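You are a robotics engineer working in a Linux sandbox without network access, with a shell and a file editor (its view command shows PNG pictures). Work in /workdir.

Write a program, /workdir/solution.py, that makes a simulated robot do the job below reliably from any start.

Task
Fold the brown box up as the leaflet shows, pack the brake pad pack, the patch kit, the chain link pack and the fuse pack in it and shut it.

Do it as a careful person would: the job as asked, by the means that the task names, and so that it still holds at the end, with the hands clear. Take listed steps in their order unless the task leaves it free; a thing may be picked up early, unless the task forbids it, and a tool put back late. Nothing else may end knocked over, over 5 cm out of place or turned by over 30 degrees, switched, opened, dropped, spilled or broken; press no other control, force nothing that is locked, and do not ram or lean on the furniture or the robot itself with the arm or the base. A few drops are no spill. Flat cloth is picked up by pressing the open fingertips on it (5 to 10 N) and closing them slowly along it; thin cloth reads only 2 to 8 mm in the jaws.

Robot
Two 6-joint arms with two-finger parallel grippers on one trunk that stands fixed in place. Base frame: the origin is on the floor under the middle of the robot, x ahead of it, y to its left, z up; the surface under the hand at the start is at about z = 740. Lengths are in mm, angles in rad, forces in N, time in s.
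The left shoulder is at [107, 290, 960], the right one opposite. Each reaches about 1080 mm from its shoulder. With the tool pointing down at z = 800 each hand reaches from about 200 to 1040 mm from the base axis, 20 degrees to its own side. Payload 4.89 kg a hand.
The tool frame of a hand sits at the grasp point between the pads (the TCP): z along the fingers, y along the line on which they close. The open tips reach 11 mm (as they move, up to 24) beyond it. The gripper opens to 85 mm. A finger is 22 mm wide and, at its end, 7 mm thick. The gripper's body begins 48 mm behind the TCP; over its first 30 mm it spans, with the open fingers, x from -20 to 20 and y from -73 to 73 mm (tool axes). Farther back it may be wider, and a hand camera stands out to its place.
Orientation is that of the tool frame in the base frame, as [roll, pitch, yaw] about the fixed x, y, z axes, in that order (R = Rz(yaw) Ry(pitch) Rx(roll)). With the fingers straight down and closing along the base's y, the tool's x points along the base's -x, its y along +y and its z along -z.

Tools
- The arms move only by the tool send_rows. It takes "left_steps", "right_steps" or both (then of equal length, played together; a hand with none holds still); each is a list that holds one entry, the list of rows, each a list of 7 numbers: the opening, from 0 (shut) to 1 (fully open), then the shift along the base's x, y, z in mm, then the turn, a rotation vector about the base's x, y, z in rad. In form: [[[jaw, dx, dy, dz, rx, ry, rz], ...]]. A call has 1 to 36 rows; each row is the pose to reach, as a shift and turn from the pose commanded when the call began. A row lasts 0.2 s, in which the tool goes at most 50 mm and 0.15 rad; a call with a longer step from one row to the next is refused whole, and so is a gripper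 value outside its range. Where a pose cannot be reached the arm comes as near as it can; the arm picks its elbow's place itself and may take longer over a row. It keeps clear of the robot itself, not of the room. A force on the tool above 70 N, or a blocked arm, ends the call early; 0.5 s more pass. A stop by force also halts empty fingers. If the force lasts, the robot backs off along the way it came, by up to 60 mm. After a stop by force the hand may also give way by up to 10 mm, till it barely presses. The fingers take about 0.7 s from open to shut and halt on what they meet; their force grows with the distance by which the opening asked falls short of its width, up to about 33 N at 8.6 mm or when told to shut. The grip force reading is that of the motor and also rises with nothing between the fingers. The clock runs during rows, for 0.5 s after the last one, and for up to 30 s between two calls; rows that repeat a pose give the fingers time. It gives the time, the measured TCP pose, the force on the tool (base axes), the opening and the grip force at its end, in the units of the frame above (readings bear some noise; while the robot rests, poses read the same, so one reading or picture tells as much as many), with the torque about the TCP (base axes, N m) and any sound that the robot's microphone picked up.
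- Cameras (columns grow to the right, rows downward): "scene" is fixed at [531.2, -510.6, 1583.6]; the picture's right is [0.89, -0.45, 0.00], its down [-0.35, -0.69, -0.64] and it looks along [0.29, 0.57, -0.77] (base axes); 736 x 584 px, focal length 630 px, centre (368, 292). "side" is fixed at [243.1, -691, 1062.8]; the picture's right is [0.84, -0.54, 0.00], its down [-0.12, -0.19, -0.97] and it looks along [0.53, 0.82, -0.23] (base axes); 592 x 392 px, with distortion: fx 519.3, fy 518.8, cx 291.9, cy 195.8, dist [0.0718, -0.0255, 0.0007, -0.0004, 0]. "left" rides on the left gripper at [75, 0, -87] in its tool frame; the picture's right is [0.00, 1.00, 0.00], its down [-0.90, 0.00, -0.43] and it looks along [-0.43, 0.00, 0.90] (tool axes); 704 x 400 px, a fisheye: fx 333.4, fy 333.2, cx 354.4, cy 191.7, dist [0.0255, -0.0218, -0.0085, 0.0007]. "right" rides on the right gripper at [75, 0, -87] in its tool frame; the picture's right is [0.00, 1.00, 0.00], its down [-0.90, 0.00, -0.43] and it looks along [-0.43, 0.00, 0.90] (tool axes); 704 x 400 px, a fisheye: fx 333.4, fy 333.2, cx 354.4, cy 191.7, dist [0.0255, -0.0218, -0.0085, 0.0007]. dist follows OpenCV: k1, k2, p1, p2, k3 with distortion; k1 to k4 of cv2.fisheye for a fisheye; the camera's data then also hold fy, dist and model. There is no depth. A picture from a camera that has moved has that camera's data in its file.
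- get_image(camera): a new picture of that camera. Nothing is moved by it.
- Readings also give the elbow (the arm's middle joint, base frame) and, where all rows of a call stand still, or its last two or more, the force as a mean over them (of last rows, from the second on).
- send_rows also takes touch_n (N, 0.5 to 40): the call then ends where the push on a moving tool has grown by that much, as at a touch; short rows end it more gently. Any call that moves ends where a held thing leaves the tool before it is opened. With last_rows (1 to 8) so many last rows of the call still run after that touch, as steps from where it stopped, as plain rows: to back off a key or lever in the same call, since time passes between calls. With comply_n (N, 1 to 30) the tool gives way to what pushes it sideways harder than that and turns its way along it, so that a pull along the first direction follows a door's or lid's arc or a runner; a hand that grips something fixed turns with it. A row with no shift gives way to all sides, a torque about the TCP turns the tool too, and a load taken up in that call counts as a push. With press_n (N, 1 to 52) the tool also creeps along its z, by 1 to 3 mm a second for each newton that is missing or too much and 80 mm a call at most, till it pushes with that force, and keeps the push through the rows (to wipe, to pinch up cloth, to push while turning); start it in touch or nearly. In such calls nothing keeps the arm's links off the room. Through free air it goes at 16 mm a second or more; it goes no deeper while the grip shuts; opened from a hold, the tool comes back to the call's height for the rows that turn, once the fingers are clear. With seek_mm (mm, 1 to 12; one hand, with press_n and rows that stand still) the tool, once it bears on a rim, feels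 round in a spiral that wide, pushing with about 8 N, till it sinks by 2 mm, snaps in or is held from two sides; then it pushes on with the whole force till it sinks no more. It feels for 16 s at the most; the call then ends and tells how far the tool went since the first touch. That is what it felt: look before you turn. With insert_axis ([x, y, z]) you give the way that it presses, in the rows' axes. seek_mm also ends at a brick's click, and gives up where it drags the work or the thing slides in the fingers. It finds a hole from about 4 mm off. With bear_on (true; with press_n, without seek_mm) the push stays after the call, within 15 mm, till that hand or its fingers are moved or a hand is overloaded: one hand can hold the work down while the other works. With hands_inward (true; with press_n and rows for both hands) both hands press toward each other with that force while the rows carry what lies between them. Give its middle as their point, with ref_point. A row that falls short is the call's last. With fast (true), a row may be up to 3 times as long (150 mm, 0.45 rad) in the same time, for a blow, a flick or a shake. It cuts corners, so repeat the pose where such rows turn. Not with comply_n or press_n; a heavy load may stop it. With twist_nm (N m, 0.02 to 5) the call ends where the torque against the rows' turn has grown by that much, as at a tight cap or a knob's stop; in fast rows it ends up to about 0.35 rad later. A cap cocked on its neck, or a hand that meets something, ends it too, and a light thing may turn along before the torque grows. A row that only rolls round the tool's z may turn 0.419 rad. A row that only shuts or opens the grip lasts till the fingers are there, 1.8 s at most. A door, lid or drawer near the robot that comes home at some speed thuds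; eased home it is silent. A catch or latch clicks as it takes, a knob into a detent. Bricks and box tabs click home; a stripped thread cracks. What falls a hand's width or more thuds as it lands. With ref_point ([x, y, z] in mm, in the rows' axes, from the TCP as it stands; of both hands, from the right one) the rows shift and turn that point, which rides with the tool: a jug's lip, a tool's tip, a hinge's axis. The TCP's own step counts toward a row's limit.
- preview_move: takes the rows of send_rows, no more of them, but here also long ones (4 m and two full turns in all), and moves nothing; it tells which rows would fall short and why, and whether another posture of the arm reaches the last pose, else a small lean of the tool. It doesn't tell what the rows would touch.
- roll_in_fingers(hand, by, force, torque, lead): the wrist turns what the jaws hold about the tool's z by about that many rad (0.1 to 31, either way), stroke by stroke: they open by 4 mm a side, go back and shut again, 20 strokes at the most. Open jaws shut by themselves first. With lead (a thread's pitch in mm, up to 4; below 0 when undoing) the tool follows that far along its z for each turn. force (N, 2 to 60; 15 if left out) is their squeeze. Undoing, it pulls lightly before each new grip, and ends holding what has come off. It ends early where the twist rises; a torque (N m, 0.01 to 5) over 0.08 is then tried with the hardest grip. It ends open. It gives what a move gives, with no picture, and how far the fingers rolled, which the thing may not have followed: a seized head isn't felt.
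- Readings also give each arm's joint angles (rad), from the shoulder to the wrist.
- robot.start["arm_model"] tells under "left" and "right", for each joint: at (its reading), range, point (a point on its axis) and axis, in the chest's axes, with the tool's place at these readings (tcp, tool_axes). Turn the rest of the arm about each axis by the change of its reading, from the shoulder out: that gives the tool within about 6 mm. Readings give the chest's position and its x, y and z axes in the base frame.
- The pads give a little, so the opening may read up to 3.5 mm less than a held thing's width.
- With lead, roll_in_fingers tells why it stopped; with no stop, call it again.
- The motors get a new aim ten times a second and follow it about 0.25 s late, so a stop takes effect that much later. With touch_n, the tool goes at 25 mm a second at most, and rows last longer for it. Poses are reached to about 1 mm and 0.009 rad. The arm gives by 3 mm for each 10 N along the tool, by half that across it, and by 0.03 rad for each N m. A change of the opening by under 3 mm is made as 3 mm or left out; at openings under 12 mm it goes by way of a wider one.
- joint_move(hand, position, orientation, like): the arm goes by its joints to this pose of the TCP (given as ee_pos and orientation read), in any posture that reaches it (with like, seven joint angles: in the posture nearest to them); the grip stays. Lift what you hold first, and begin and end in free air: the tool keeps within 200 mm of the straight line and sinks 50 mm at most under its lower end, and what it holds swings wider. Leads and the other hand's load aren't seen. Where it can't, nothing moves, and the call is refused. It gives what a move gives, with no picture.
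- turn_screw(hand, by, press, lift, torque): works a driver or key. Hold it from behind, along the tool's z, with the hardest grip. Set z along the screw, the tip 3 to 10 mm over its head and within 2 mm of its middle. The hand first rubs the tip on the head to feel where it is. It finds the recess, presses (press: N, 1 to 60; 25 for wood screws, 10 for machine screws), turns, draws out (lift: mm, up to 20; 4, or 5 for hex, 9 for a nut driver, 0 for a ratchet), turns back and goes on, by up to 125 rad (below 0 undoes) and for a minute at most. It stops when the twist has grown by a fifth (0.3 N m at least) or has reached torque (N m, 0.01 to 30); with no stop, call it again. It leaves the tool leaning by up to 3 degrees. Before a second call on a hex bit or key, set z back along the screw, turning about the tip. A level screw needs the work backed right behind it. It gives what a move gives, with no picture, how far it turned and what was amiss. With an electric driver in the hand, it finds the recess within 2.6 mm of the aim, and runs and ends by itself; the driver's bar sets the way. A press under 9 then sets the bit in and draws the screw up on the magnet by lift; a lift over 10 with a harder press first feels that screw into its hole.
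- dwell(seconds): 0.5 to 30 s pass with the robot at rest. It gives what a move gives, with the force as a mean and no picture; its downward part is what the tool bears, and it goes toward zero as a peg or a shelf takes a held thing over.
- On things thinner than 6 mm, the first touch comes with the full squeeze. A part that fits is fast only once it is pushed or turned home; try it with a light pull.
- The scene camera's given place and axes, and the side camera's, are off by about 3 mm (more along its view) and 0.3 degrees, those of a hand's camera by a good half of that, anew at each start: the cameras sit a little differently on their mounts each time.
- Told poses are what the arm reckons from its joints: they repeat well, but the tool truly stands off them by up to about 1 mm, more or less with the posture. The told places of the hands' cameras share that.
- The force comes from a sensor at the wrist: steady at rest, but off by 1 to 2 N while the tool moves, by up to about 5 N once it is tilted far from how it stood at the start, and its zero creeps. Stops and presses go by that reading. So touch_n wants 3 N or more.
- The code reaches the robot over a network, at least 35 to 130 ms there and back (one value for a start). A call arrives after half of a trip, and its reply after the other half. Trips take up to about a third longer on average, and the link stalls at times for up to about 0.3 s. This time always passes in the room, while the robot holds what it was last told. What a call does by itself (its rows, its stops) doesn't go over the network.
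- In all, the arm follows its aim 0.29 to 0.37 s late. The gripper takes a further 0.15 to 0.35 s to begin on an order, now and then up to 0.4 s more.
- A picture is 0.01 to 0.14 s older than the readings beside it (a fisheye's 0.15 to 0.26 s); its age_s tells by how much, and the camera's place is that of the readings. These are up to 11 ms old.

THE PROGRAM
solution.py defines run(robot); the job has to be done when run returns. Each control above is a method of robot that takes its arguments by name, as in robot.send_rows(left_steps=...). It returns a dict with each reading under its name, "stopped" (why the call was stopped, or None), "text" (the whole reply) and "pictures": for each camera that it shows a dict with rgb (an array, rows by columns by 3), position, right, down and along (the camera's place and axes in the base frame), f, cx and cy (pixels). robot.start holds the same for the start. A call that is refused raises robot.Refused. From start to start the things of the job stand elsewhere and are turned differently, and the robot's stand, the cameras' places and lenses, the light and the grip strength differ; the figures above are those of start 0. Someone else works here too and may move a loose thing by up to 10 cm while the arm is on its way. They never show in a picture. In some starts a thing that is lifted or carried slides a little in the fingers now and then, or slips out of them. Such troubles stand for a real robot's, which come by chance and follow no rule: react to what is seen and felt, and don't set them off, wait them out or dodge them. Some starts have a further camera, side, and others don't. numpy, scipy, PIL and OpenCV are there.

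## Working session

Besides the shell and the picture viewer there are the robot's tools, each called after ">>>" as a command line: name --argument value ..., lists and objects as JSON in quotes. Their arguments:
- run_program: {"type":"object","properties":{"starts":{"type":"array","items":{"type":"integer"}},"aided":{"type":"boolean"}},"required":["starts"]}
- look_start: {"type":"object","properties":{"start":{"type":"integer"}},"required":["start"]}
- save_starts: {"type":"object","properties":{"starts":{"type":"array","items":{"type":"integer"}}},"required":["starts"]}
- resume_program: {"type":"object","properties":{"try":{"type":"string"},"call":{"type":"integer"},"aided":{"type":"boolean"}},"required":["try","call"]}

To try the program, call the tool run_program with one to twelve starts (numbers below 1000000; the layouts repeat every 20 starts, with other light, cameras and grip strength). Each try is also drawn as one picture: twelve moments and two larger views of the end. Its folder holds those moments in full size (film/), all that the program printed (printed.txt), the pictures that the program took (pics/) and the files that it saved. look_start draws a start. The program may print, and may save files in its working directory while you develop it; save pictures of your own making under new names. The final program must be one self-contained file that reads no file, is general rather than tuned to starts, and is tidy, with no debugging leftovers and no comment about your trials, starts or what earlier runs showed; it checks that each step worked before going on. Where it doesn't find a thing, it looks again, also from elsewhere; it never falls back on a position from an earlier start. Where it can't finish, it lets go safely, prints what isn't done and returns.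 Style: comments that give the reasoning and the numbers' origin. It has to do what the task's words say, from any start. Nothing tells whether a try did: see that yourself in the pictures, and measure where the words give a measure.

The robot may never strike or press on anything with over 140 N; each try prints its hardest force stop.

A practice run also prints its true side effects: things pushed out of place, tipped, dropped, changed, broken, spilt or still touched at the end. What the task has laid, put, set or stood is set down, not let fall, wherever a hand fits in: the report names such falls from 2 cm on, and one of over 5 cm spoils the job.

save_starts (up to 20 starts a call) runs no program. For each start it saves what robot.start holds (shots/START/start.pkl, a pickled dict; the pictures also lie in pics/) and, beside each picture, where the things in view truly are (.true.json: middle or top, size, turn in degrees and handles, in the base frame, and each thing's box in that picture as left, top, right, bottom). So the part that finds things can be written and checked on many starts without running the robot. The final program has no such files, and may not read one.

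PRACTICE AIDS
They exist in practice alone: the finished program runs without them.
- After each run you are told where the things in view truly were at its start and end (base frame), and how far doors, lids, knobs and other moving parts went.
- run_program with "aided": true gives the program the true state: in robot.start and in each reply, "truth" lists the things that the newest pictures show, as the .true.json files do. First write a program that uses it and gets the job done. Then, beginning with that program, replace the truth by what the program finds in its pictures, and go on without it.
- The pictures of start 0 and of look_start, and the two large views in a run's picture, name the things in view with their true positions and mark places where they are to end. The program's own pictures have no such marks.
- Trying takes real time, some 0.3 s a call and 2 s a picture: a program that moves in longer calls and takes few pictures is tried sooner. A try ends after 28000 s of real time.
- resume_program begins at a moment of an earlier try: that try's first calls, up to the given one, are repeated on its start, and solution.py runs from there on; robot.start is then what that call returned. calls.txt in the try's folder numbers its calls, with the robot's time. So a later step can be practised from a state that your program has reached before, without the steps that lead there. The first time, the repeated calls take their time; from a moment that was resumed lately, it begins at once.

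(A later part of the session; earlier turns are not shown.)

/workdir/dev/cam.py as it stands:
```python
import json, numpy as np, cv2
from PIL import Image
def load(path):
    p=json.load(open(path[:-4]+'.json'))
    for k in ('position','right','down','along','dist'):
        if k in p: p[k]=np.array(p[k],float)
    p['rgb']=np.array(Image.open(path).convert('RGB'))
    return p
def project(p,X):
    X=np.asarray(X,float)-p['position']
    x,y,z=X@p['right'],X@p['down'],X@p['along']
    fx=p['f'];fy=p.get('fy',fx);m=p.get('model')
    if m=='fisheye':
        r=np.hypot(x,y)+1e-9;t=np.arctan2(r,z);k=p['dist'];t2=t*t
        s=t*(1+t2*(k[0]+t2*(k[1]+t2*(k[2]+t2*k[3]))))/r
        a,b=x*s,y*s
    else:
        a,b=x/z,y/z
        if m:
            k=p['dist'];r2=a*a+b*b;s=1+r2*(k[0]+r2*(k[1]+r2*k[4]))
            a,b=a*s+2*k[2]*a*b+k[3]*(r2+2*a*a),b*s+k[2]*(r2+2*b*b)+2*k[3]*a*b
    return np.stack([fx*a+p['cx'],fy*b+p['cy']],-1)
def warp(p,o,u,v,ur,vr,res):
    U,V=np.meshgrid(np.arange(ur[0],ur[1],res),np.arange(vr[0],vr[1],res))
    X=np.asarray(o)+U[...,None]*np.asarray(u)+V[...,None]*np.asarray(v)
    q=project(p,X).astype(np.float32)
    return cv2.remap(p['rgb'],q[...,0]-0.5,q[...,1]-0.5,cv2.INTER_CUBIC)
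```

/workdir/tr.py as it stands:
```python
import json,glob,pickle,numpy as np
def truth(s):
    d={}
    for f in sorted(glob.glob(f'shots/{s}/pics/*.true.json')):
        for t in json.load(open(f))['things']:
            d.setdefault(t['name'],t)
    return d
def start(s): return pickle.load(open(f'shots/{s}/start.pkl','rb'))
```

>>> run_program --starts '[22,25,27,28,34,39]' --aided true

```text
start 22: the program ran to its end; ended at 832 s after 319 calls; force stops 0; side effects: none; picture: runs/031_start22/film.png
truly, at the start (base frame, mm): brown box middle [582.0, 84.0, 741.0], turned 168.0 degrees; brake pad pack middle [767.0, 265.0, 750.0], turned 125.0 degrees; brown box inside top [581.0, 82.0, 743.0], turned 168.0 degrees; patch kit middle [575.0, 341.0, 750.0], turned -77.0 degrees; chain link pack middle [735.0, 397.0, 749.0], turned 168.0 degrees; fuse pack middle [831.0, 356.0, 749.0], turned -44.0 degrees; brown box back wall middle [558.0, -25.0, 741.0], turned to -0.0 degrees (shut 90.0, open 0.0); brown box lid middle [536.0, -129.0, 741.0], turned to 0.0 degrees (shut 90.0, open 0.0); brown box left lid wing middle [644.0, -155.0, 741.0], turned to 0.0 degrees (shut 90.0, open 0.0); brown box left back ear middle [677.0, -50.0, 741.0], turned to 0.0 degrees (shut 90.0, open 0.0); brown box right lid wing middle [427.0, -108.0, 741.0], turned to 0.0 degrees (shut 90.0, open 0.0); brown box right back ear middle [440.0, 1.0, 741.0], turned to 0.0 degrees (shut 90.0, open 0.0); brown box lid flap middle [514.0, -228.0, 741.0], turned to 0.0 degrees (shut 90.0, open 0.0); brown box left side middle [700.0, 58.0, 741.0], turned to 0.0 degrees (shut 90.0, open 0.0); brown box right side middle [463.0, 109.0, 741.0], turned to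 0.0 degrees (shut 90.0, open 0.0); brown box front wall middle [605.0, 192.0, 741.0], turned to -0.0 degrees (shut 90.0, open 0.0)
truly, at the end (base frame, mm): brown box middle [552.0, 110.0, 741.0], turned 178.0 degrees; brake pad pack middle [513.0, 82.0, 753.0], turned 179.0 degrees; brown box inside top [552.0, 108.0, 743.0], turned 178.0 degrees; patch kit middle [590.0, 147.0, 753.0], turned -1.0 degrees; chain link pack middle [514.0, 150.0, 752.0], turned 179.0 degrees; fuse pack middle [590.0, 79.0, 752.0], turned -2.0 degrees; brown box wall top middle [554.0, 193.0, 790.0], turned to 91.8 degrees (shut 90.0, open 0.0); brown box front wall middle [554.0, 197.0, 766.0], turned to 89.4 degrees (shut 90.0, open 0.0); brown box lid flap middle [554.0, 185.0, 770.0], turned to 86.9 degrees (shut 90.0, open 0.0); brown box inner wall middle [554.0, 190.0, 766.0], turned to 87.3 degrees (shut 90.0, open 0.0); brown box right front ear middle [487.0, 195.0, 766.0], turned to 89.6 degrees (shut 90.0, open 0.0); brown box left front ear middle [622.0, 191.0, 766.0], turned to 89.6 degrees (shut 90.0, open 0.0); brown box lid middle [552.0, 103.0, 790.0], turned to 92.8 degrees (shut 90.0, open 0.0); brown box right lid wing middle [460.0, 109.0, 771.0], turned to 90.6 degrees (shut 90.0, open 0.0); brown box right side middle [455.0, 113.0, 766.0], turned to 89.5 degrees (shut 90.0, open 0.0); brown box left lid wing middle [643.0, 103.0, 771.0], turned to 91.4 degrees (shut 90.0, open 0.0)
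truly, parts that move: brown box back wall turns from 90 (shut) to 0 (open) degrees: -0 at the start, -1.8 to 90.5 on the way, 87.4 at the end; brown box lid turns from 90 (shut) to 0 (open) degrees: 0 at the start, -0.4 to 92.8 on the way, 92.8 at the end; brown box left lid wing turns from 90 (shut) to 0 (open) degrees: 0 at the start, 0 to 155.5 on the way, 91.4 at the end; brown box left back ear turns from 90 (shut) to 0 (open) degrees: 0 at the start, -44.5 to 151.4 on the way, 89.4 at the end; brown box right lid wing turns from 90 (shut) to 0 (open) degrees: 0 at the start, 0 to 154.4 on the way, 90.6 at the end; brown box right back ear turns from 90 (shut) to 0 (open) degrees: 0 at the start, -40.5 to 151.5 on the way, 89.4 at the end; brown box lid flap turns from 90 (shut) to 0 (open) degrees: 0 at the start, 0 to 106.4 on the way, 86.9 at the end; brown box left side turns from 90 (shut) to 0 (open) degrees: 0 at the start, 0 to 150.8 on the way, 89.5 at the end
The box is folded, packed and shut.

start 25: the program ran to its end; ended at 806 s after 321 calls; force stops 0; side effects: none; picture: runs/031_start25/film.png
truly, at the start (base frame, mm): brown box middle [540.0, 109.0, 741.0], turned 177.0 degrees; brake pad pack middle [394.0, 404.0, 750.0], turned -84.0 degrees; brown box inside top [540.0, 107.0, 743.0], turned 177.0 degrees; patch kit middle [632.0, 394.0, 750.0], turned -139.0 degrees; chain link pack middle [499.0, 366.0, 749.0], turned -22.0 degrees; fuse pack middle [719.0, 363.0, 749.0], turned -169.0 degrees; brown box right back ear middle [414.0, 4.0, 741.0], turned to 0.0 degrees (shut 90.0, open 0.0); brown box back wall middle [535.0, -2.0, 741.0], turned to -0.0 degrees (shut 90.0, open 0.0); brown box right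 side middle [419.0, 115.0, 741.0], turned to 0.0 degrees (shut 90.0, open 0.0); brown box inner wall middle [547.0, 275.0, 741.0], turned to -0.0 degrees (shut 90.0, open 0.0); brown box right lid wing middle [419.0, -106.0, 741.0], turned to 0.0 degrees (shut 90.0, open 0.0); brown box lid middle [530.0, -108.0, 741.0], turned to 0.0 degrees (shut 90.0, open 0.0); brown box wall top middle [546.0, 248.0, 741.0], turned to -0.0 degrees (shut 90.0, open 0.0); brown box right front ear middle [424.0, 227.0, 741.0], turned to -0.0 degrees (shut 90.0, open 0.0); brown box front wall middle [545.0, 220.0, 741.0], turned to -0.0 degrees (shut 90.0, open 0.0); brown box left back ear middle [655.0, -7.0, 741.0], turned to 0.0 degrees (shut 90.0, open 0.0)
truly, at the end (base frame, mm): brown box middle [473.0, 120.0, 741.0], turned -179.0 degrees; brake pad pack middle [435.0, 87.0, 753.0], turned 2.0 degrees; brown box inside top [473.0, 118.0, 743.0], turned -179.0 degrees; patch kit middle [510.0, 157.0, 753.0], turned -179.0 degrees; chain link pack middle [432.0, 155.0, 752.0], turned 2.0 degrees; fuse pack middle [512.0, 90.0, 752.0], turned -179.0 degrees; brown box wall top middle [471.0, 203.0, 790.0], turned to 92.4 degrees (shut 90.0, open 0.0); brown box front wall middle [471.0, 206.0, 766.0], turned to 89.4 degrees (shut 90.0, open 0.0); brown box inner wall middle [471.0, 199.0, 766.0], turned to 86.7 degrees (shut 90.0, open 0.0); brown box lid flap middle [471.0, 195.0, 769.0], turned to 86.5 degrees (shut 90.0, open 0.0); brown box right front ear middle [404.0, 201.0, 766.0], turned to 89.6 degrees (shut 90.0, open 0.0); brown box left front ear middle [538.0, 205.0, 766.0], turned to 89.6 degrees (shut 90.0, open 0.0); brown box lid middle [473.0, 112.0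, 790.0], turned to 93.1 degrees (shut 90.0, open 0.0); brown box right lid wing middle [382.0, 113.0, 771.0], turned to 91.5 degrees (shut 90.0, open 0.0); brown box right side middle [376.0, 117.0, 766.0], turned to 89.6 degrees (shut 90.0, open 0.0); brown box left lid wing middle [564.0, 118.0, 771.0], turned to 92.6 degrees (shut 90.0, open 0.0)
truly, parts that move: brown box right back ear turns from 90 (shut) to 0 (open) degrees: 0 at the start, -45.5 to 151.8 on the way, 89.4 at the end; brown box back wall turns from 90 (shut) to 0 (open) degrees: -0 at the start, -1.7 to 90.5 on the way, 87.5 at the end; brown box right side turns from 90 (shut) to 0 (open) degrees: 0 at the start, 0 to 151 on the way, 89.6 at the end; brown box inner wall turns from 90 (shut) to 0 (open) degrees: -0 at the start, -0 to 136.1 on the way, 86.7 at the end; brown box right lid wing turns from 90 (shut) to 0 (open) degrees: 0 at the start, 0 to 156.6 on the way, 91.5 at the end; brown box lid turns from 90 (shut) to 0 (open) degrees: 0 at the start, -0.4 to 93.1 on the way, 93.1 at the end; brown box wall top turns from 90 (shut) to 0 (open) degrees: -0 at the start, -0.9 to 95.1 on the way, 92.4 at the end; brown box right front ear turns from 90 (shut) to 0 (open) degrees: -0 at the start, -45.5 to 152.4 on the way, 89.6 at the end
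The box is folded, packed and shut.

start 27: the program ran to its end; ended at 149 s after 85 calls; force stops 0; side effects: none; picture: runs/031_start27/film.png
truly, at the start (base frame, mm): brown box middle [446.0, 136.0, 741.0], turned 179.0 degrees; brake pad pack middle [382.0, 441.0, 750.0], turned -111.0 degrees; brown box inside top [446.0, 134.0, 743.0], turned 179.0 degrees; patch kit middle [653.0, 437.0, 750.0], turned 33.0 degrees; chain link pack middle [517.0, 451.0, 749.0], turned 148.0 degrees; fuse pack middle [755.0, 360.0, 749.0], turned 72.0 degrees; brown box inner wall middle [450.0, 302.0, 741.0], turned to -0.0 degrees (shut 90.0, open 0.0); brown box back wall middle [444.0, 25.0, 741.0], turned to -0.0 degrees (shut 90.0, open 0.0); brown box wall top middle [449.0, 275.0, 741.0], turned to -0.0 degrees (shut 90.0, open 0.0); brown box right front ear middle [327.0, 251.0, 741.0], turned to -0.0 degrees (shut 90.0, open 0.0); brown box left back ear middle [565.0, 23.0, 741.0], turned to 0.0 degrees (shut 90.0, open 0.0); brown box front wall middle [448.0, 247.0, 741.0], turned to -0.0 degrees (shut 90.0, open 0.0); brown box left side middle [567.0, 133.0, 741.0], turned to 0.0 degrees (shut 90.0, open 0.0); brown box lid middle [441.0, -81.0, 741.0], turned to 0.0 degrees (shut 90.0, open 0.0); brown box right back ear middle [323.0, 28.0, 741.0], turned to 0.0 degrees (shut 90.0, open 0.0); brown box right side middle [325.0, 138.0, 741.0], turned to -0.0 degrees (shut 90.0, open 0.0)
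truly, at the end (base frame, mm): brown box middle [446.0, 136.0, 741.0], turned 179.0 degrees; brake pad pack middle [382.0, 441.0, 750.0], turned -111.0 degrees; brown box inside top [446.0, 134.0, 743.0], turned 179.0 degrees; patch kit middle [653.0, 437.0, 750.0], turned 33.0 degrees; chain link pack middle [517.0, 451.0, 749.0], turned 148.0 degrees; fuse pack middle [755.0, 360.0, 749.0], turned 72.0 degrees; brown box inner wall middle [449.0, 302.0, 742.0], turned to -0.0 degrees (shut 90.0, open 0.0); brown box lid middle [441.0, -81.0, 741.0], turned to -0.0 degrees (shut 90.0, open 0.0); brown box wall top middle [449.0, 275.0, 742.0], turned to -0.0 degrees (shut 90.0, open 0.0); brown box right lid wing middle [330.0, -82.0, 742.0], turned to 0.1 degrees (shut 90.0, open 0.0); brown box front wall middle [448.0, 247.0, 742.0], turned to 0.0 degrees (shut 90.0, open 0.0); brown box lid flap middle [439.0, -183.0, 742.0], turned to 0.1 degrees (shut 90.0, open 0.0); brown box right front ear middle [327.0, 251.0, 742.0], turned to 0.0 degrees (shut 90.0, open 0.0); brown box back wall middle [443.0, 25.0, 742.0], turned to 0.0 degrees (shut 90.0, open 0.0); brown box right back ear middle [322.0, 28.0, 742.0], turned to 0.0 degrees (shut 90.0, open 0.0); brown box left lid wing middle [552.0, -87.0, 742.0], turned to 0.0 degrees (shut 90.0, open 0.0)
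truly, parts that move: brown box inner wall turns from 90 (shut) to 0 (open) degrees: -0 at the start, -0 to -0 on the way, -0 at the end; brown box back wall turns from 90 (shut) to 0 (open) degrees: -0 at the start, -0 to -0 on the way, 0 at the end; brown box wall top turns from 90 (shut) to 0 (open) degrees: -0 at the start, -0 to -0 on the way, -0 at the end; brown box right front ear turns from 90 (shut) to 0 (open) degrees: -0 at the start, -0 to -0 on the way, 0 at the end; brown box left back ear turns from 90 (shut) to 0 (open) degrees: 0 at the start, 0 to 0 on the way, 0 at the end; brown box front wall turns from 90 (shut) to 0 (open) degrees: -0 at the start, -0 to -0 on the way, 0 at the end; brown box left side turns from 90 (shut) to 0 (open) degrees: 0 at the start, 0 to 0 on the way, 0 at the end; brown box lid turns from 90 (shut) to 0 (open) degrees: 0 at the start, 0 to 0 on the way, -0 at the end
calibrate the cameras: the views of the blank do not agree
calibrate the cameras: the views of the blank do not agree
calibrate the cameras: the views of the blank do not agree
calibrate the cameras: the views of the blank do not agree
Not done: calibrate the cameras, fold the near side, fold the far side, fold the near back ear, fold the far back ear, fold the near front ear, fold the far front ear, fold the inner wall, raise the front wall, latch the inner wall, fold the near wing, fold the far wing, fold the flap, raise the lid, pack the brake pad pack, pack the patch kit, pack the chain link pack, pack the fuse pack, shut the lid

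start 28: the program ran to its end; ended at 831 s after 313 calls; force stops 0; side effects: none; picture: runs/031_start28/film.png
truly, at the start (base frame, mm): brown box middle [801.0, 115.0, 741.0], turned -174.0 degrees; brake pad pack middle [711.0, 415.0, 750.0], turned 95.0 degrees; brown box inside top [802.0, 113.0, 743.0], turned -174.0 degrees; patch kit middle [939.0, 471.0, 750.0], turned 60.0 degrees; chain link pack middle [612.0, 412.0, 749.0], turned 175.0 degrees; fuse pack middle [920.0, 368.0, 749.0], turned -77.0 degrees; brown box right back ear middle [693.0, -8.0, 741.0], turned to 0.0 degrees (shut 90.0, open 0.0); brown box right lid wing middle [714.0, -116.0, 741.0], turned to 0.0 degrees (shut 90.0, open 0.0); brown box right side middle [681.0, 102.0, 741.0], turned to 0.0 degrees (shut 90.0, open 0.0); brown box back wall middle [813.0, 4.0, 741.0], turned to -0.0 degrees (shut 90.0, open 0.0); brown box right front ear middle [669.0, 214.0, 741.0], turned to -0.0 degrees (shut 90.0, open 0.0); brown box lid middle [824.0, -101.0, 741.0], turned to 0.0 degrees (shut 90.0, open 0.0); brown box inner wall middle [784.0, 280.0, 741.0], turned to -0.0 degrees (shut 90.0, open 0.0); brown box wall top middle [787.0, 253.0, 741.0], turned to -0.0 degrees (shut 90.0, open 0.0); brown box lid flap middle [835.0, -202.0, 741.0], turned to 0.0 degrees (shut 90.0, open 0.0)
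truly, at the end (base frame, mm): brown box middle [713.0, 107.0, 741.0], turned -174.0 degrees; brake pad pack middle [679.0, 72.0, 753.0], turned -174.0 degrees; brown box inside top [714.0, 105.0, 743.0], turned -174.0 degrees; patch kit middle [747.0, 147.0, 753.0], turned -174.0 degrees; chain link pack middle [673.0, 139.0, 752.0], turned -174.0 degrees; fuse pack middle [756.0, 79.0, 752.0], turned 6.0 degrees; brown box wall top middle [705.0, 190.0, 791.0], turned to 89.1 degrees (shut 90.0, open 0.0); brown box front wall middle [705.0, 194.0, 766.0], turned to 89.4 degrees (shut 90.0, open 0.0); brown box lid flap middle [706.0, 182.0, 771.0], turned to 87.1 degrees (shut 90.0, open 0.0); brown box inner wall middle [706.0, 186.0, 767.0], turned to 90.0 degrees (shut 90.0, open 0.0); brown box right front ear middle [638.0, 183.0, 766.0], turned to 89.6 degrees (shut 90.0, open 0.0); brown box left front ear middle [772.0, 197.0, 766.0], turned to 89.6 degrees (shut 90.0, open 0.0); brown box lid middle [714.0, 100.0, 791.0], turned to 92.5 degrees (shut 90.0, open 0.0); brown box right lid wing middle [622.0, 94.0, 772.0], turned to 90.3 degrees (shut 90.0, open 0.0); brown box right side middle [617.0, 98.0, 766.0], turned to 89.2 degrees (shut 90.0, open 0.0); brown box left lid wing middle [805.0, 112.0, 772.0], turned to 91.5 degrees (shut 90.0, open 0.0)
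truly, parts that move: brown box right back ear turns from 90 (shut) to 0 (open) degrees: 0 at the start, -34.4 to 152.2 on the way, 89.4 at the end; brown box right lid wing turns from 90 (shut) to 0 (open) degrees: 0 at the start, 0 to 154.8 on the way, 90.3 at the end; brown box right side turns from 90 (shut) to 0 (open) degrees: 0 at the start, 0 to 148.3 on the way, 89.2 at the end; brown box back wall turns from 90 (shut) to 0 (open) degrees: -0 at the start, -1.4 to 90.5 on the way, 87.4 at the end; brown box right front ear turns from 90 (shut) to 0 (open) degrees: -0 at the start, -34.4 to 151.7 on the way, 89.6 at the end; brown box lid turns from 90 (shut) to 0 (open) degrees: 0 at the start, -0.3 to 92.5 on the way, 92.5 at the end; brown box inner wall turns from 90 (shut) to 0 (open) degrees: -0 at the start, -0 to 132.6 on the way, 90 at the end; brown box wall top turns from 90 (shut) to 0 (open) degrees: -0 at the start, -0 to 91.1 on the way, 89.1 at the end
The box is folded, packed and shut.

start 34: the program ran to its end; ended at 855 s after 329 calls; force stops 0; side effects: none; picture: runs/031_start34/film.png
truly, at the start (base frame, mm): brown box middle [586.0, 60.0, 741.0], turned -152.0 degrees; brake pad pack middle [664.0, 297.0, 750.0], turned 52.0 degrees; brown box inside top [587.0, 59.0, 743.0], turned -152.0 degrees; patch kit middle [579.0, 386.0, 750.0], turned 7.0 degrees; chain link pack middle [685.0, 429.0, 749.0], turned -162.0 degrees; fuse pack middle [835.0, 205.0, 749.0], turned -54.0 degrees; brown box right side middle [480.0, 3.0, 741.0], turned to 0.0 degrees (shut 90.0, open 0.0); brown box back wall middle [639.0, -38.0, 741.0], turned to -0.0 degrees (shut 90.0, open 0.0); brown box right back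 ear middle [533.0, -95.0, 741.0], turned to 0.0 degrees (shut 90.0, open 0.0); brown box front wall middle [533.0, 158.0, 741.0], turned to -0.0 degrees (shut 90.0, open 0.0); brown box right front ear middle [426.0, 102.0, 741.0], turned to -0.0 degrees (shut 90.0, open 0.0); brown box left side middle [693.0, 118.0, 741.0], turned to 0.0 degrees (shut 90.0, open 0.0); brown box wall top middle [520.0, 183.0, 741.0], turned to -0.0 degrees (shut 90.0, open 0.0); brown box left back ear middle [745.0, 20.0, 741.0], turned to 0.0 degrees (shut 90.0, open 0.0); brown box lid middle [690.0, -131.0, 741.0], turned to 0.0 degrees (shut 90.0, open 0.0); brown box right lid wing middle [593.0, -186.0, 741.0], turned to 0.0 degrees (shut 90.0, open 0.0)
truly, at the end (base frame, mm): brown box middle [570.0, 2.0, 741.0], turned -176.0 degrees; brake pad pack middle [533.0, -31.0, 753.0], turned 4.0 degrees; brown box inside top [570.0, 0.0, 743.0], turned -176.0 degrees; patch kit middle [603.0, 42.0, 753.0], turned 4.0 degrees; chain link pack middle [528.0, 37.0, 752.0], turned 4.0 degrees; fuse pack middle [609.0, -26.0, 752.0], turned 4.0 degrees; brown box wall top middle [564.0, 85.0, 790.0], turned to 92.7 degrees (shut 90.0, open 0.0); brown box front wall middle [564.0, 89.0, 766.0], turned to 89.4 degrees (shut 90.0, open 0.0); brown box inner wall middle [564.0, 81.0, 766.0], turned to 86.5 degrees (shut 90.0, open 0.0); brown box lid flap middle [565.0, 77.0, 768.0], turned to 86.5 degrees (shut 90.0, open 0.0); brown box right front ear middle [497.0, 81.0, 766.0], turned to 89.6 degrees (shut 90.0, open 0.0); brown box left front ear middle [631.0, 90.0, 766.0], turned to 89.6 degrees (shut 90.0, open 0.0); brown box lid middle [570.0, -5.0, 790.0], turned to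 93.2 degrees (shut 90.0, open 0.0); brown box right lid wing middle [479.0, -8.0, 771.0], turned to 91.0 degrees (shut 90.0, open 0.0); brown box right side middle [473.0, -5.0, 766.0], turned to 89.6 degrees (shut 90.0, open 0.0); brown box left lid wing middle [661.0, 4.0, 771.0], turned to 92.0 degrees (shut 90.0, open 0.0)
truly, parts that move: brown box right side turns from 90 (shut) to 0 (open) degrees: 0 at the start, 0 to 151.1 on the way, 89.6 at the end; brown box back wall turns from 90 (shut) to 0 (open) degrees: -0 at the start, -1.5 to 90.5 on the way, 87.5 at the end; brown box right back ear turns from 90 (shut) to 0 (open) degrees: 0 at the start, -46.1 to 151.4 on the way, 89.4 at the end; brown box front wall turns from 90 (shut) to 0 (open) degrees: -0 at the start, -0.2 to 91 on the way, 89.4 at the end; brown box right front ear turns from 90 (shut) to 0 (open) degrees: -0 at the start, -46.1 to 151.1 on the way, 89.6 at the end; brown box left side turns from 90 (shut) to 0 (open) degrees: 0 at the start, 0 to 150.6 on the way, 89.6 at the end; brown box wall top turns from 90 (shut) to 0 (open) degrees: -0 at the start, -0 to 95 on the way, 92.7 at the end; brown box left back ear turns from 90 (shut) to 0 (open) degrees: 0 at the start, -43.6 to 152.2 on the way, 89.4 at the end
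The box is folded, packed and shut.

start 39: the program ran to its end; ended at 863 s after 348 calls; force stops 0; side effects: none; picture: runs/031_start39/film.png
truly, at the start (base frame, mm): brown box middle [484.0, 29.0, 741.0], turned -144.0 degrees; brake pad pack middle [406.0, 308.0, 750.0], turned -26.0 degrees; brown box inside top [485.0, 27.0, 743.0], turned -144.0 degrees; patch kit middle [569.0, 318.0, 750.0], turned 33.0 degrees; chain link pack middle [576.0, 397.0, 749.0], turned -172.0 degrees; fuse pack middle [716.0, 310.0, 749.0], turned -85.0 degrees; brown box back wall middle [549.0, -61.0, 741.0], turned to -0.0 degrees (shut 90.0, open 0.0); brown box left side middle [582.0, 100.0, 741.0], turned to 0.0 degrees (shut 90.0, open 0.0); brown box left back ear middle [647.0, 10.0, 741.0], turned to 0.0 degrees (shut 90.0, open 0.0); brown box lid middle [612.0, -147.0, 741.0], turned to 0.0 degrees (shut 90.0, open 0.0); brown box front wall middle [419.0, 119.0, 741.0], turned to -0.0 degrees (shut 90.0, open 0.0); brown box left lid wing middle [703.0, -85.0, 741.0], turned to 0.0 degrees (shut 90.0, open 0.0); brown box left front ear middle [516.0, 191.0, 741.0], turned to -0.0 degrees (shut 90.0, open 0.0); brown box right side middle [386.0, -42.0, 741.0], turned to 0.0 degrees (shut 90.0, open 0.0); brown box right back ear middle [451.0, -132.0, 741.0], turned to 0.0 degrees (shut 90.0, open 0.0); brown box wall top middle [402.0, 141.0, 741.0], turned to -0.0 degrees (shut 90.0, open 0.0)
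truly, at the end (base frame, mm): brown box middle [464.0, -46.0, 741.0], turned -178.0 degrees; brake pad pack middle [427.0, -79.0, 753.0], turned 3.0 degrees; brown box inside top [464.0, -48.0, 743.0], turned -178.0 degrees; patch kit middle [501.0, -8.0, 753.0], turned 3.0 degrees; chain link pack middle [424.0, -11.0, 752.0], turned -178.0 degrees; fuse pack middle [503.0, -76.0, 752.0], turned 3.0 degrees; brown box wall top middle [461.0, 37.0, 791.0], turned to 83.8 degrees (shut 90.0, open 0.0); brown box front wall middle [461.0, 40.0, 766.0], turned to 89.4 degrees (shut 90.0, open 0.0); brown box inner wall middle [461.0, 33.0, 767.0], turned to 95.4 degrees (shut 90.0, open 0.0); brown box lid flap middle [461.0, 29.0, 769.0], turned to 86.7 degrees (shut 90.0, open 0.0); brown box right front ear middle [394.0, 34.0, 766.0], turned to 89.6 degrees (shut 90.0, open 0.0); brown box left front ear middle [528.0, 40.0, 766.0], turned to 89.6 degrees (shut 90.0, open 0.0); brown box lid middle [465.0, -54.0, 790.0], turned to 93.0 degrees (shut 90.0, open 0.0); brown box right lid wing middle [373.0, -54.0, 771.0], turned to 91.5 degrees (shut 90.0, open 0.0); brown box right side middle [368.0, -50.0, 766.0], turned to 90.5 degrees (shut 90.0, open 0.0); brown box left lid wing middle [556.0, -47.0, 771.0], turned to 92.2 degrees (shut 90.0, open 0.0)
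truly, parts that move: brown box back wall turns from 90 (shut) to 0 (open) degrees: -0 at the start, -2.1 to 90.5 on the way, 87.4 at the end; brown box left side turns from 90 (shut) to 0 (open) degrees: 0 at the start, 0 to 150.4 on the way, 90.2 at the end; brown box left back ear turns from 90 (shut) to 0 (open) degrees: 0 at the start, -42.8 to 151.6 on the way, 89.4 at the end; brown box lid turns from 90 (shut) to 0 (open) degrees: 0 at the start, -0.4 to 93 on the way, 93 at the end; brown box front wall turns from 90 (shut) to 0 (open) degrees: -0 at the start, -0 to 91 on the way, 89.4 at the end; brown box left lid wing turns from 90 (shut) to 0 (open) degrees: 0 at the start, 0 to 158.3 on the way, 92.2 at the end; brown box left front ear turns from 90 (shut) to 0 (open) degrees: -0 at the start, -42.9 to 152.9 on the way, 89.6 at the end; brown box right side turns from 90 (shut) to 0 (open) degrees: 0 at the start, 0 to 153.6 on the way, 90.5 at the end
latch the inner wall: the tabs did not click home
The box is folded, packed and shut.
```

```bash
cd /workdir && ./sm 31 | cut -c1-150 | grep -v "err \[.*true"; ./lg 31_39 | sed -n '/latch the inner/,/done/p' | cut -c1-150; ./lg 31_27 | head -24 | cut -c1-170; python3 dev/rp.py 31_27 draw 3 0.75 1 2 4 5 6 7 8 9 10
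```

```text
#### 031_start22
slides 2 done: Sn=90 Sf=90 Enb=89 Efb=89 FW=89 BW=87 LID=93 FL=87 Wn=91 Wf=91 WT=92 IW=87 Enf=90 Eff=90 END t 832 calls 319 cpu 15
#### 031_start25
slides 2 done: Sn=90 Enf=90 Enb=89 Efb=89 FW=89 WT=92 IW=87 BW=88 LID=93 Wn=92 FL=86 Wf=93 Sf=90 Eff=90 END t 806 calls 321 cpu 16
#### 031_start27
PRINT calibrate the cameras: the views of the blank do not agree
PRINT calibrate the cameras: the views of the blank do not agree
PRINT calibrate the cameras: the views of the blank do not agree
PRINT calibrate the cameras: the views of the blank do not agree
PRINT Not done: calibrate the cameras, fold the near side, fold the far side, fold the near back ear, fold the far back ear, fold the near front ear, 
slides 1 done: END t 149 calls 85 cpu 5
#### 031_start28
105 FOLD far front ear True ['pic20 82 m-0.01'] true 90.2
slides 1 done: Sn=89 Enf=90 Enb=89 WT=89 IW=90 BW=87 LID=92 FL=87 Wn=90 Sf=89 Efb=89 FW=89 Wf=92 Eff=90 END t 831 calls 313 cpu 16
#### 031_start34
141 FOLD front wall True ['pic24 59 m-0.18'] true 51.2
slides 2 done: Sn=90 Sf=90 Enf=90 Enb=89 Efb=89 FW=89 WT=93 BW=88 LID=93 Wn=91 Eff=90 IW=86 FL=86 Wf=92 END t 854 calls 329 cpu 17
#### 031_start39
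160 FOLD front wall False ['pic25 51 m-0.37', 'pic26 62 m-0.32'] true 52.0
PRINT latch the inner wall: the tabs did not click home
178 462.8 l latch_front:1083 tip[-48.7 75.1 23.2] F[2 -1 2] w23.5 FW=90 WT=13 IW=138 STOP stopped in row 1 (left hand): the held thing left the tool; 
178 462.8 l latch_front:1083 tip[-48.7 75.1 23.2] F[2 -1 2] w23.5 STOP stopped in row 1 (left hand): the held thing left the tool; the commanded pose 
slides 2 done: Sn=90 Sf=90 Eff=90 Enb=90 Efb=89 FW=89 WT=84 BW=87 LID=93 Wf=92 Enf=90 Wn=92 IW=95 FL=87 END t 863 calls 348 cpu 17
== latch the inner wall (call 140, t 388)
 141 391.2 l latch_front:1079 tip[-48.2 157.7 57.7] F[-2 -0 1] w39.2 
 142 396.0 l latch_front:1080 tip[-47.1 74.3 50.8] F[-2 8 5] w42.5 Eff=92 FW=91 WT=7 Enf=92 IW=82
 143 397.6 l latch_front:1083 tip[-46.7 73.2 45.9] F[1 9 11] w43.2 Eff=95 Enf=95 IW=98
 144 399.5 l latch_front:1083 tip[-46.2 72.8 39] F[1 7 16] w42.8 WT=9 IW=119
 145 401.7 l latch_front:1083 tip[-45.9 73.9 34.5] F[2 8 19] w40.0 Eff=90 Enf=90 IW=136
 146 403.4 l latch_front:1083 tip[-45.9 74.4 33] F[4 -6 21] w39.2 
 147 404.8 l latch_front:1083 tip[-45.6 74.8 30.5] F[3 -14 20] w39.2 WT=10
 148 406.0 l latch_front:1083 tip[-45.7 75.2 30.5] F[4 -20 18] w39.2 
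 149 407.1 r latch_front:1086 tip[-3.7 -31.4 49.5] F[0 -0 -1] w85.2 BW=-2 IW=138 BOX 458 -48 y1.9 t3
 150 409.5 r latch_front:1088 tip[66 81.2 65.4] F[0 0 0] w0.0 BOX 458 -47 y1.7 t2
 151 413.4 r latch_front:1091 tip[67.3 81.2 55.6] F[-0 -2 5] w0.0 Sf=89 IW=139 BOX 459 -46 y1.7 t1 TOUCH
 152 415.4 l latch_front:1093 tip[-47.1 81.7 33.3] F[-1 1 4] w62.8 FW=80 WT=5 BW=0 IW=119 BOX 458 -46 y1.7 t0
 153 418.0 wait FL[-1 1 3] FR[-1 -1 -0] 
 154 418.8 r latch_front:1095 tip[66.1 81.2 75.5] F[-1 -1 -1] w0.0 
 155 422.7 r go_home:756 tip[-39.7 -230.2 169.9] F[-0 0 -1] w85.2 
 156 424.3 l latch_front:1097 tip[-46.3 81.4 108.6] F[-0 1 1] w59.2 FW=52 WT=1 IW=83 BOX 459 -49 y2.4 t0
 157 426.3 l go_home:756 tip[-19.8 189.8 170.2] F[-0 1 1] w85.2 
 158 SEE pic[25] is_folded:871 ok=True n127 sh0.65 sp1.53 err [0.8 -0.4 -1] -0.1 0.1s 
 159 428.4 l go_home:756 tip[29.7 240.7 170.1] F[-0 1 1] w85.2 
 160 SEE pic[26] is_folded:871 ok=True n61 sh0.71 sp1.82 err [1.3 11.4 -1] -0.3 0.1s 
 160 FOLD front wall False ['pic25 51 m-0.37', 'pic26 62 m-0.32'] true 52.0
PRINT latch the inner wall: the tabs did not click home
 161 429.5 l let_go:1285 tip[27.1 226.4 189.5] F[-0 1 1] w85.2 
 162 430.3 r let_go:1285 tip[-34.2 -245.6 190.3] F[0 -1 -1] w85.2 
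 163 432.2 r regain_box:836 tip[-39.9 -250.1 270.6] F[-1 0 -0] w85.2 
 164 434.2 l regain_box:836 tip[-40 150.1 270.2] F[-0 0 1] w85.2 
 166 SEE pic[27, 28] regain_box:837 ok=True n485 sh0.78 sp0.32 err [0.1 0.9 -1] -0.3 0.2s 
 167 436.4 l go_home:756 tip[-40 190.1 170] F[0 2 1] w85.2 
 168 440.6 r land:888 tip[-0.5 -34.6 68.3] F[-0 -1 0] w85.2 
 169 444.2 r land:889 tip[0.5 -34.3 7.1] F[1 -1 1] w85.2 TOUCH
 170 446.0 r pin:903 tip[0.9 -34.3 6.3] F[-6 1 41] w85.5 
 171 SEE pic[29] pin:906 ok=True n105 sh0.76 sp1.54 err [1 -0.4 -1] 0.6 0.1s 
 172 448.6 l latch_front:1079 tip[-48.8 157.8 57.7] F[-2 0 1] w39.2 
 173 452.9 l latch_front:1080 tip[-47.8 71.6 49.6] F[-2 3 2] w39.5 FW=88 IW=89
 174 454.5 l latch_front:1083 tip[-48.1 70.7 41.2] F[-1 1 2] w39.2 WT=4 IW=105
 175 456.4 l latch_front:1083 tip[-47.3 70.1 33.1] F[-2 2 3] w36.8 WT=5 IW=119
 176 458.0 l latch_front:1083 tip[-48 72.3 28.1] F[0 1 2] w31.2 IW=131
 178 462.8 l latch_front:1083 tip[-48.7 75.1 23.2] F[2 -1 2] w23.5 FW=90 WT=13 IW=138 STOP stopped in row 1 (left hand): the held thing left the tool;
 178 462.8 l latch_front:1083 tip[-48.7 75.1 23.2] F[2 -1 2] w23.5 STOP stopped in row 1 (left hand): the held thing left the tool; the commanded pose
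 179 465.1 l latch_front:1083 tip[-48.6 78.1 21.9] F[-2 -8 3] w17.5 WT=29 IW=133
 180 466.9 l latch_front:1083 tip[-48.2 80.5 20.7] F[1 -9 1] w13.2 WT=43 IW=128
 181 468.5 r latch_front:1086 tip[-0.4 -34.7 49.5] F[0 -0 -1] w85.2 WT=48 IW=126 BOX 460 -48 y1.7 t0
 182 471.0 r latch_front:1088 tip[66 81 65.7] F[0 0 0] w0.0 WT=52 IW=123
 183 475.0 r latch_front:1091 tip[66.6 80.9 52.7] F[-1 -1 3] w0.0 WT=86 IW=94 TOUCH heard: click, click
 184 477.4 l latch_front:1093 tip[-48 82.4 25.3] F[-0 1 0] w60.8 WT=84
 185 480.0 wait FL[-0 0 0] FR[-0 -1 4] 
 186 481.0 r latch_front:1095 tip[66.5 81.1 75] F[0 -0 -1] w0.0 
 187 484.9 r go_home:756 tip[-39.8 -229.6 170.2] F[-0 0 -1] w84.8 
 188 486.1 l latch_front:1097 tip[-48.4 82.5 110.5] F[-1 1 1] w60.8 
 189 488.1 l go_home:756 tip[-20.2 190.2 169.1] F[-0 1 0] w85.2 
 190 SEE pic[30] is_folded:871 ok=True n123 sh0.85 sp1.49 err [0.7 0.6 -1] 0.3 0.1s 
 190 FOLD front wall True ['pic30 88 m0.13'] true 89.4
 done: Sn=91 Sf=90 Eff=90 Enb=90 Efb=89 FW=89 WT=84 Enf=90 IW=95
#### 031_start27
== find the blank (call 0, t 0)
 1 2.3 r survey:774 tip[419.6 -119.9 1039.8] F[-0 0 0] w85.1 BOX 446 136 y-1.3 t0
 3 4.7 l survey:774 tip[400.2 279.6 1039.8] F[-0 0 0] w85.1 
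 4 PACK pic[1, 2] survey:779 brake pad pack ok=True [66 46 20] err [-1.6 5] 2.2 true [-68 302 7]
 4 PACK pic[1, 2] survey:779 patch kit ok=True [72 36 21] err [-2.5 -2.5] -2.5 true [203 304 7]
 4 PACK pic[1, 2] survey:779 chain link pack ok=True [54 38 18] err [-2.1 4.2] -0.3 true [67 315 6]
 4 PACK pic[1, 2] survey:779 fuse pack ok=True [56 40 19] err [-3.3 -2.1] 0.5 true [307 229 6]
 box [443.7 137.2 742.6] -1.2 err [-2.5 1.5 2.6] 0.1 place [443.7 137.2 742.6] -1.2 wall 648.2332361865747
 done: 
== slide the blank into reach (call 4, t 5)
 5 8.5 r go_home:756 tip[-39.5 -230 170.5] F[-0 -1 0] w85.1 
 6 11.4 l land:888 tip[-0.6 0.3 65.5] F[-0 -0 1] w85.1 
 7 15.1 l land:889 tip[0.7 0.1 0.9] F[-0 -0 2] w85.1 TOUCH
 8 17.0 l pin:903 tip[0.7 0 0.7] F[-3 1 12] w85.6 
 9 SEE pic[3] pin:906 ok=True n153 sh0.77 sp0.31 err [-1.5 1.7 2.6] 0.1 0.1s 
 10 19.2 r land:888 tip[0.1 -235.2 65] F[0 0 0] w85.1 
 11 22.8 r land:889 tip[-0.3 -235.1 2.1] F[1 1 2] w85.1 TOUCH
 13 26.2 r slide_to_place:936 tip[-0.9 -235.5 60.9] F[0 0 -0] w85.1 
 14 27.3 l unpin:913 tip[-1.5 -0.4 60.5] F[-1 -0 -0] w85.1 
 15 30.0 l go_home:756 tip[-39.7 189.4 170.4] F[0 -1 0] w85.1 
 16 31.9 r go_home:756 tip[-39.5 -229.3 170.1] F[0 -0 -0] w85.1 
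 17 SEE pic[4] slide_to_place:939 ok=True n124 sh0.62 sp0.37 err [-2.1 0.3 0.5] -0.1 0.1s 
 done: Traceback (most recent call last):
  File "/workdir/dev/rp.py", line 18, in <module>
    v=getview(n,I[k]); ims.append(label(raw(v) if mode=='raw' else draw(v,Box(*I[k]['box'])),'%d %s'%(k,I[k]['who'])))
                                                                          ~~~^^^^^^^^^^^^^^
TypeError: vt.Box() argument after * must be an iterable, not NoneType
```

View /workdir/v/b.png

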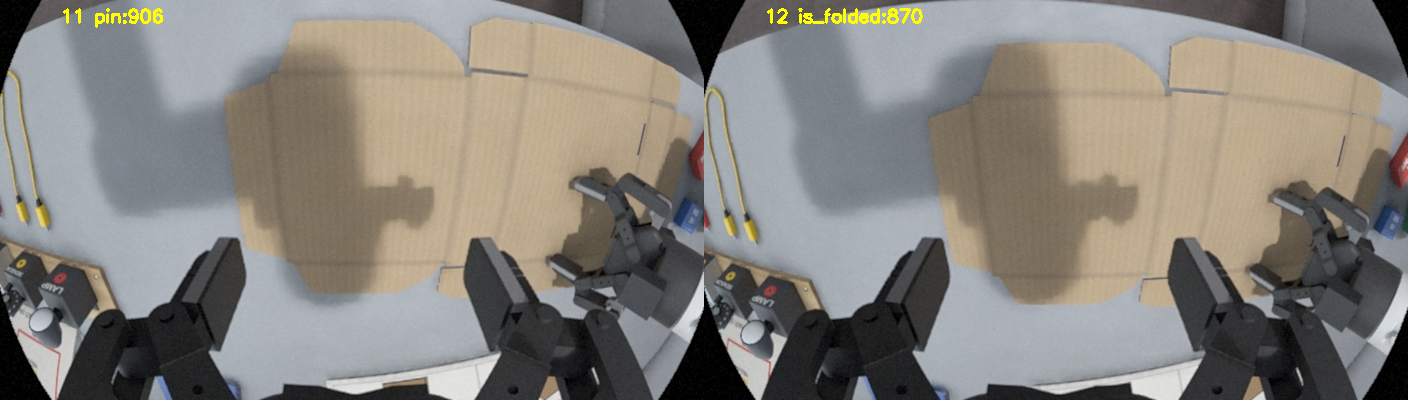

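```bash
cd /workdir && ./lg 31_39 | sed -n '/fold the inner/,/latch the/p' | grep -E "SEE|BOX|FOLD" | cut -c1-150; for r in 29_20 29_21 29_23 31_22 31_25 31_28 31_34 31_39; do ./lg $r | grep -B4 -A6 "== latch" | grep -E "SEE|:1080|latch_front:1083" | cut -c1-110 | sed -n '1,2p;5p' | sed 's/latch_front//; s/SEE.*sp/sp/' | tr '\n' '|'; echo; done; python3 dev/rp.py 31_27 draw 3 0.7 5 6 7 8 9 10
```

```text
 125 344.9 l lift_panel:986 tip[0.7 166.7 41.6] F[-0 5 2] w0.0 WT=10 IW=63 BOX 460 -51 y2.5 t0
 132 SEE pic[23] is_folded:871 ok=True n69 sh0.84 sp1.25 err [1.5 -1.2 -1] 0.4 0.1s 
 132 FOLD inner wall True ['pic23 76 m0.26'] true 75.0
 140 SEE pic[24] is_folded:871 ok=True n78 sh0.86 sp1.48 err [0.8 -2.5 -1] 0.4 0.1s 
 140 FOLD front wall True ['pic24 59 m0.09'] true 51.1
 127 sp1.29 err [-0.8 -2.1 -1.3] 0.1 0.1s | 129 372.9 l :1080 tip[-48.1 73.6 49.5] F[-2 9 1] w39.7 FW=90 WT=6 IW=83| 132 377.6 l :1083 tip[-47.8 71.5 35.9] F[0 6 7] w38.3 |
 152 sp1.41 err [-0.1 -3.4 0.1] 0.0 0.1s | 154 439.5 l :1080 tip[-47.6 72.6 49.5] F[0 3 2] w39.6 IW=82 WT=6 FW=90| 157 446.0 l :1083 tip[-47.3 72.5 27.8] F[-0 2 3] w33.2 IW=127|
 126 sp1.57 err [-0.6 -2.2 0.3] 0.3 0.1s | 128 369.6 l :1080 tip[-47.6 72.4 50.4] F[-1 2 1] w40.3 WT=6 IW=80 FW=90| 132 376.6 l :1083 tip[-48.3 72.5 27.8] F[-1 2 0] w33.1 IW=125|
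 142 sp1.56 err [-0.6 -0.3 0.4] -0.0 0.1s | 144 408.6 l :1080 tip[-48.3 71 49.7] F[-0 -0 2] w38.8 FW=90 WT=6 IW=81| 147 414.0 l :1083 tip[-47.7 71.7 28.1] F[0 -1 4] w32.5 FW=88 WT=9 IW=126 Eff=90|
 140 sp1.42 err [-0.3 -2.5 -0.7] 0.3 0.1s | 142 392.8 l :1080 tip[-48.5 72.2 49.9] F[1 3 4] w39.2 FW=90 WT=6 IW=81| 145 398.0 l :1083 tip[-48 72.3 28.8] F[0 4 6] w32.5 WT=9 IW=125|
 126 sp2.08 err [0.7 0.2 0.1] 0.1 0.1s | 128 377.4 l :1080 tip[-47.4 71.5 49.1] F[0 2 1] w39.6 WT=7 IW=81 FW=90| 131 382.8 l :1083 tip[-47.5 71.3 28] F[1 0 3] w32.4 WT=10 IW=124|
 141 sp1.41 err [-0.2 -1.7 -0.4] 0.4 0.1s | 143 405.8 l :1080 tip[-47.2 74.1 51.2] F[1 10 5] w41.2 Enf=93 FW=91 WT=7 Eff=93 IW=82| 146 411.1 l :1083 tip[-47.1 73.2 30] F[2 7 7] w33.2 Eff=94 IW=122|
 140 sp1.48 err [0.8 -2.5 -1] 0.4 0.1s | 142 396.0 l :1080 tip[-47.1 74.3 50.8] F[-2 8 5] w42.5 Eff=92 FW=91 WT=7 Enf=92 IW=82| 145 401.7 l :1083 tip[-45.9 73.9 34.5] F[2 8 19] w40.0 Eff=90 Enf=90 IW=136|
```

View /workdir/v/b.png

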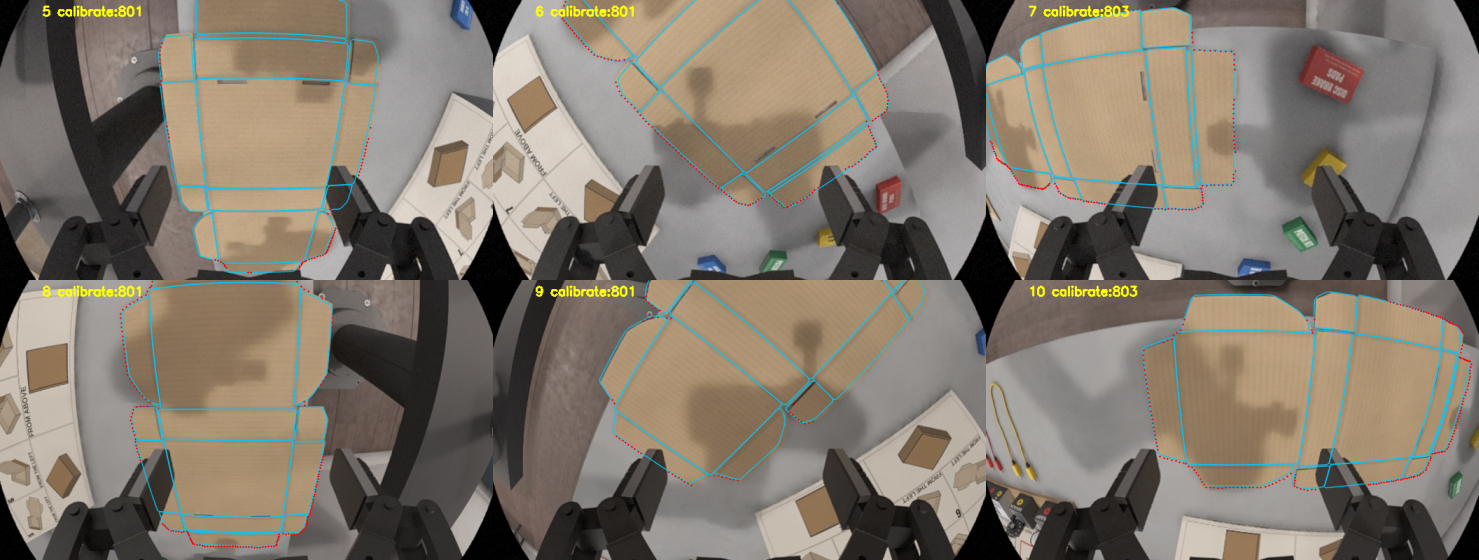

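```bash
cd /workdir && cat dev/rp.py && sed -n 1,40p dev/vt.py
```

```text
"""pictures of a run with the state of the program"""
import sys,glob,pickle; sys.path[:0]=['.','dev']
from vt import *
import vt
def rundir(n): n=str(n).split('_'); return glob.glob('/workdir/runs/%03d_start%s'%(int(n[0]),n[1] if n[1:] else '*'))[0]
def infos(n): return {i['n']:i for i in pickle.load(open(rundir(n)+'/picinfo.pkl','rb'))}
def getview(n,i):
    fs=sorted(f for f in glob.glob(rundir(n)+'/pics/*.png') if not f.split('/')[-1].startswith('000'))
    f=fs[i['n']-1]; assert i['hand'] in f,(f,i['n'])
    cam=object.__new__(Camera); cam.cast=i['cast']; cam.mount=i['mount']
    return View(load(f),cam)
def raw(v): return (255*(v.picture['rgb']/255.)**.75).astype(np.uint8).copy()
def label(im,t): cv2.putText(im,t,(60,22),cv2.FONT_HERSHEY_SIMPLEX,.6,(255,255,0),2); return im
if __name__=='__main__':
    n=sys.argv[1]; I=infos(n); mode=sys.argv[2]; cols=int(sys.argv[3]); sc=float(sys.argv[4])
    ims=[]
    for k in map(int,sys.argv[5:]):
        v=getview(n,I[k]); ims.append(label(raw(v) if mode=='raw' else draw(v,Box(*I[k]['box'])),'%d %s'%(k,I[k]['who'])))
    tile(ims,cols,scale=sc)
def plot(A,curves,true,title):
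    im=np.full((150,300,3),255,np.uint8); X=lambda a:int((a-A[0])/(A[-1]-A[0])*296+2)
    for a in range(0,121,30): cv2.line(im,(X(a),20),(X(a),149),(220,220,220))
    cv2.line(im,(X(true),20),(X(true),149),(255,0,0))
    for sc,c in zip(curves,((0,0,255),(0,160,0),(0,0,0))):
        cv2.polylines(im,[np.array([(X(a),int(145-(s-sc.min())*110)) for a,s in zip(A,sc)])],False,c,1,cv2.LINE_AA)
    cv2.putText(im,title,(4,14),cv2.FONT_HERSHEY_SIMPLEX,.45,(0,0,0),1); cv2.rectangle(im,(0,0),(299,149),(0,0,0)); return im
import sys,time; sys.path[:0]=['.','dev']
from tr import truth
from cam import load
exec(open('src/a_model.py').read()+open('src/b_vision.py').read())
from PIL import Image
np.set_printoptions(suppress=True,precision=1,linewidth=200)
EDGE=[525,375,425,525,375,325,430,330,525,375,325,525,425,525,430,480,375,480,425,325]
WALL=[600,600,650,600,700,650,700,650,650,600,700,650,650,600,600,600,700,600,600,600]
def draw(view,box,packs=()):
    im=(255*(view.picture['rgb']/255.)**.75).astype(np.uint8).copy()
    for n,(a,s) in box.placements().items():
        cv2.polylines(im,[np.round((view.project(RIMS[n][0]@a[:,:2].T+s)-.5)*8).astype(np.int32)],True,(0,200,255),1,cv2.LINE_AA,3)
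    m=find_marks(view,box,3)
    for p in m.pixels: cv2.circle(im,tuple((p-.5).round().astype(int).tolist()),1,(255,0,0),-1)
    for p in packs:
        cv2.polylines(im,[cv2.convexHull(np.round((view.project(p.corners())-.5)*8).astype(np.int32))],True,(255,0,255),1,cv2.LINE_AA,3)
    return im
def tile(ims,cols,out='v/b.png',scale=1):
    ims=[cv2.resize(i,None,fx=scale,fy=scale,interpolation=cv2.INTER_AREA) for i in ims]
    ims+= [0*ims[0]]*(-len(ims)%cols)
    Image.fromarray(np.vstack([np.hstack(ims[i:i+cols]) for i in range(0,len(ims),cols)])).save(out)
if __name__=='__main__':
  for s in range(20):
    T=truth(s); b=T['brown box']; t0=time.time()
    ps=[load(f'shots/{s}/pics/000_{c}.png') for c in ('left','right')]
    vs=[View(p,Camera(p)) for p in ps]
    g=spot_box(vs,Box((650,50,740),0),400,180); t1=time.time()
    f=fit_box(vs,g,{},level=True); t2=time.time()
    line='%2d coarse %s %.0f fit %s %.1f n%d sh%.2f sp%.2f |'%(s,(g.origin-b['centre'])[:2],wrapped(g.yaw-b['yaw']-180),f.box.origin-b['centre']+[0,0,1],wrapped(f.box.yaw-b['yaw']-180),f.matched,f.share,f.spread)
    for n in PACKS:
        p,e=min((find_pack(v,n,740,lambda p:np.hypot(p[0]-60,p[1]-420)<1050) for v in vs),key=lambda x:x[1])
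        line+=' -' if p is None else ' %.0f/%.0f/e%.1f%s'%(np.linalg.norm((p.origin-T[n]['centre'])[:2]),wrapped(p.yaw-T[n]['yaw'],180),e,'' if p.size[2]<25 else 'S')
    ex=find_table_edge(vs,0,np.arange(f.box.origin[0]-60,200,-2.5),np.arange(-400,560,10.),740)
    ey=find_table_edge(vs[:1],1,np.arange(450,900,2.5),np.arange(ex[0],ex[0]+500,10.),740)
    print(line,'edge %.0f (%.3f) left %.0f (%.3f)'%(ex[0]-EDGE[s],ex[1],ey[0]-WALL[s],ey[1]),'t %.1f %.1f %.1f'%(t1-t0,t2-t1,time.time()-t2))
```

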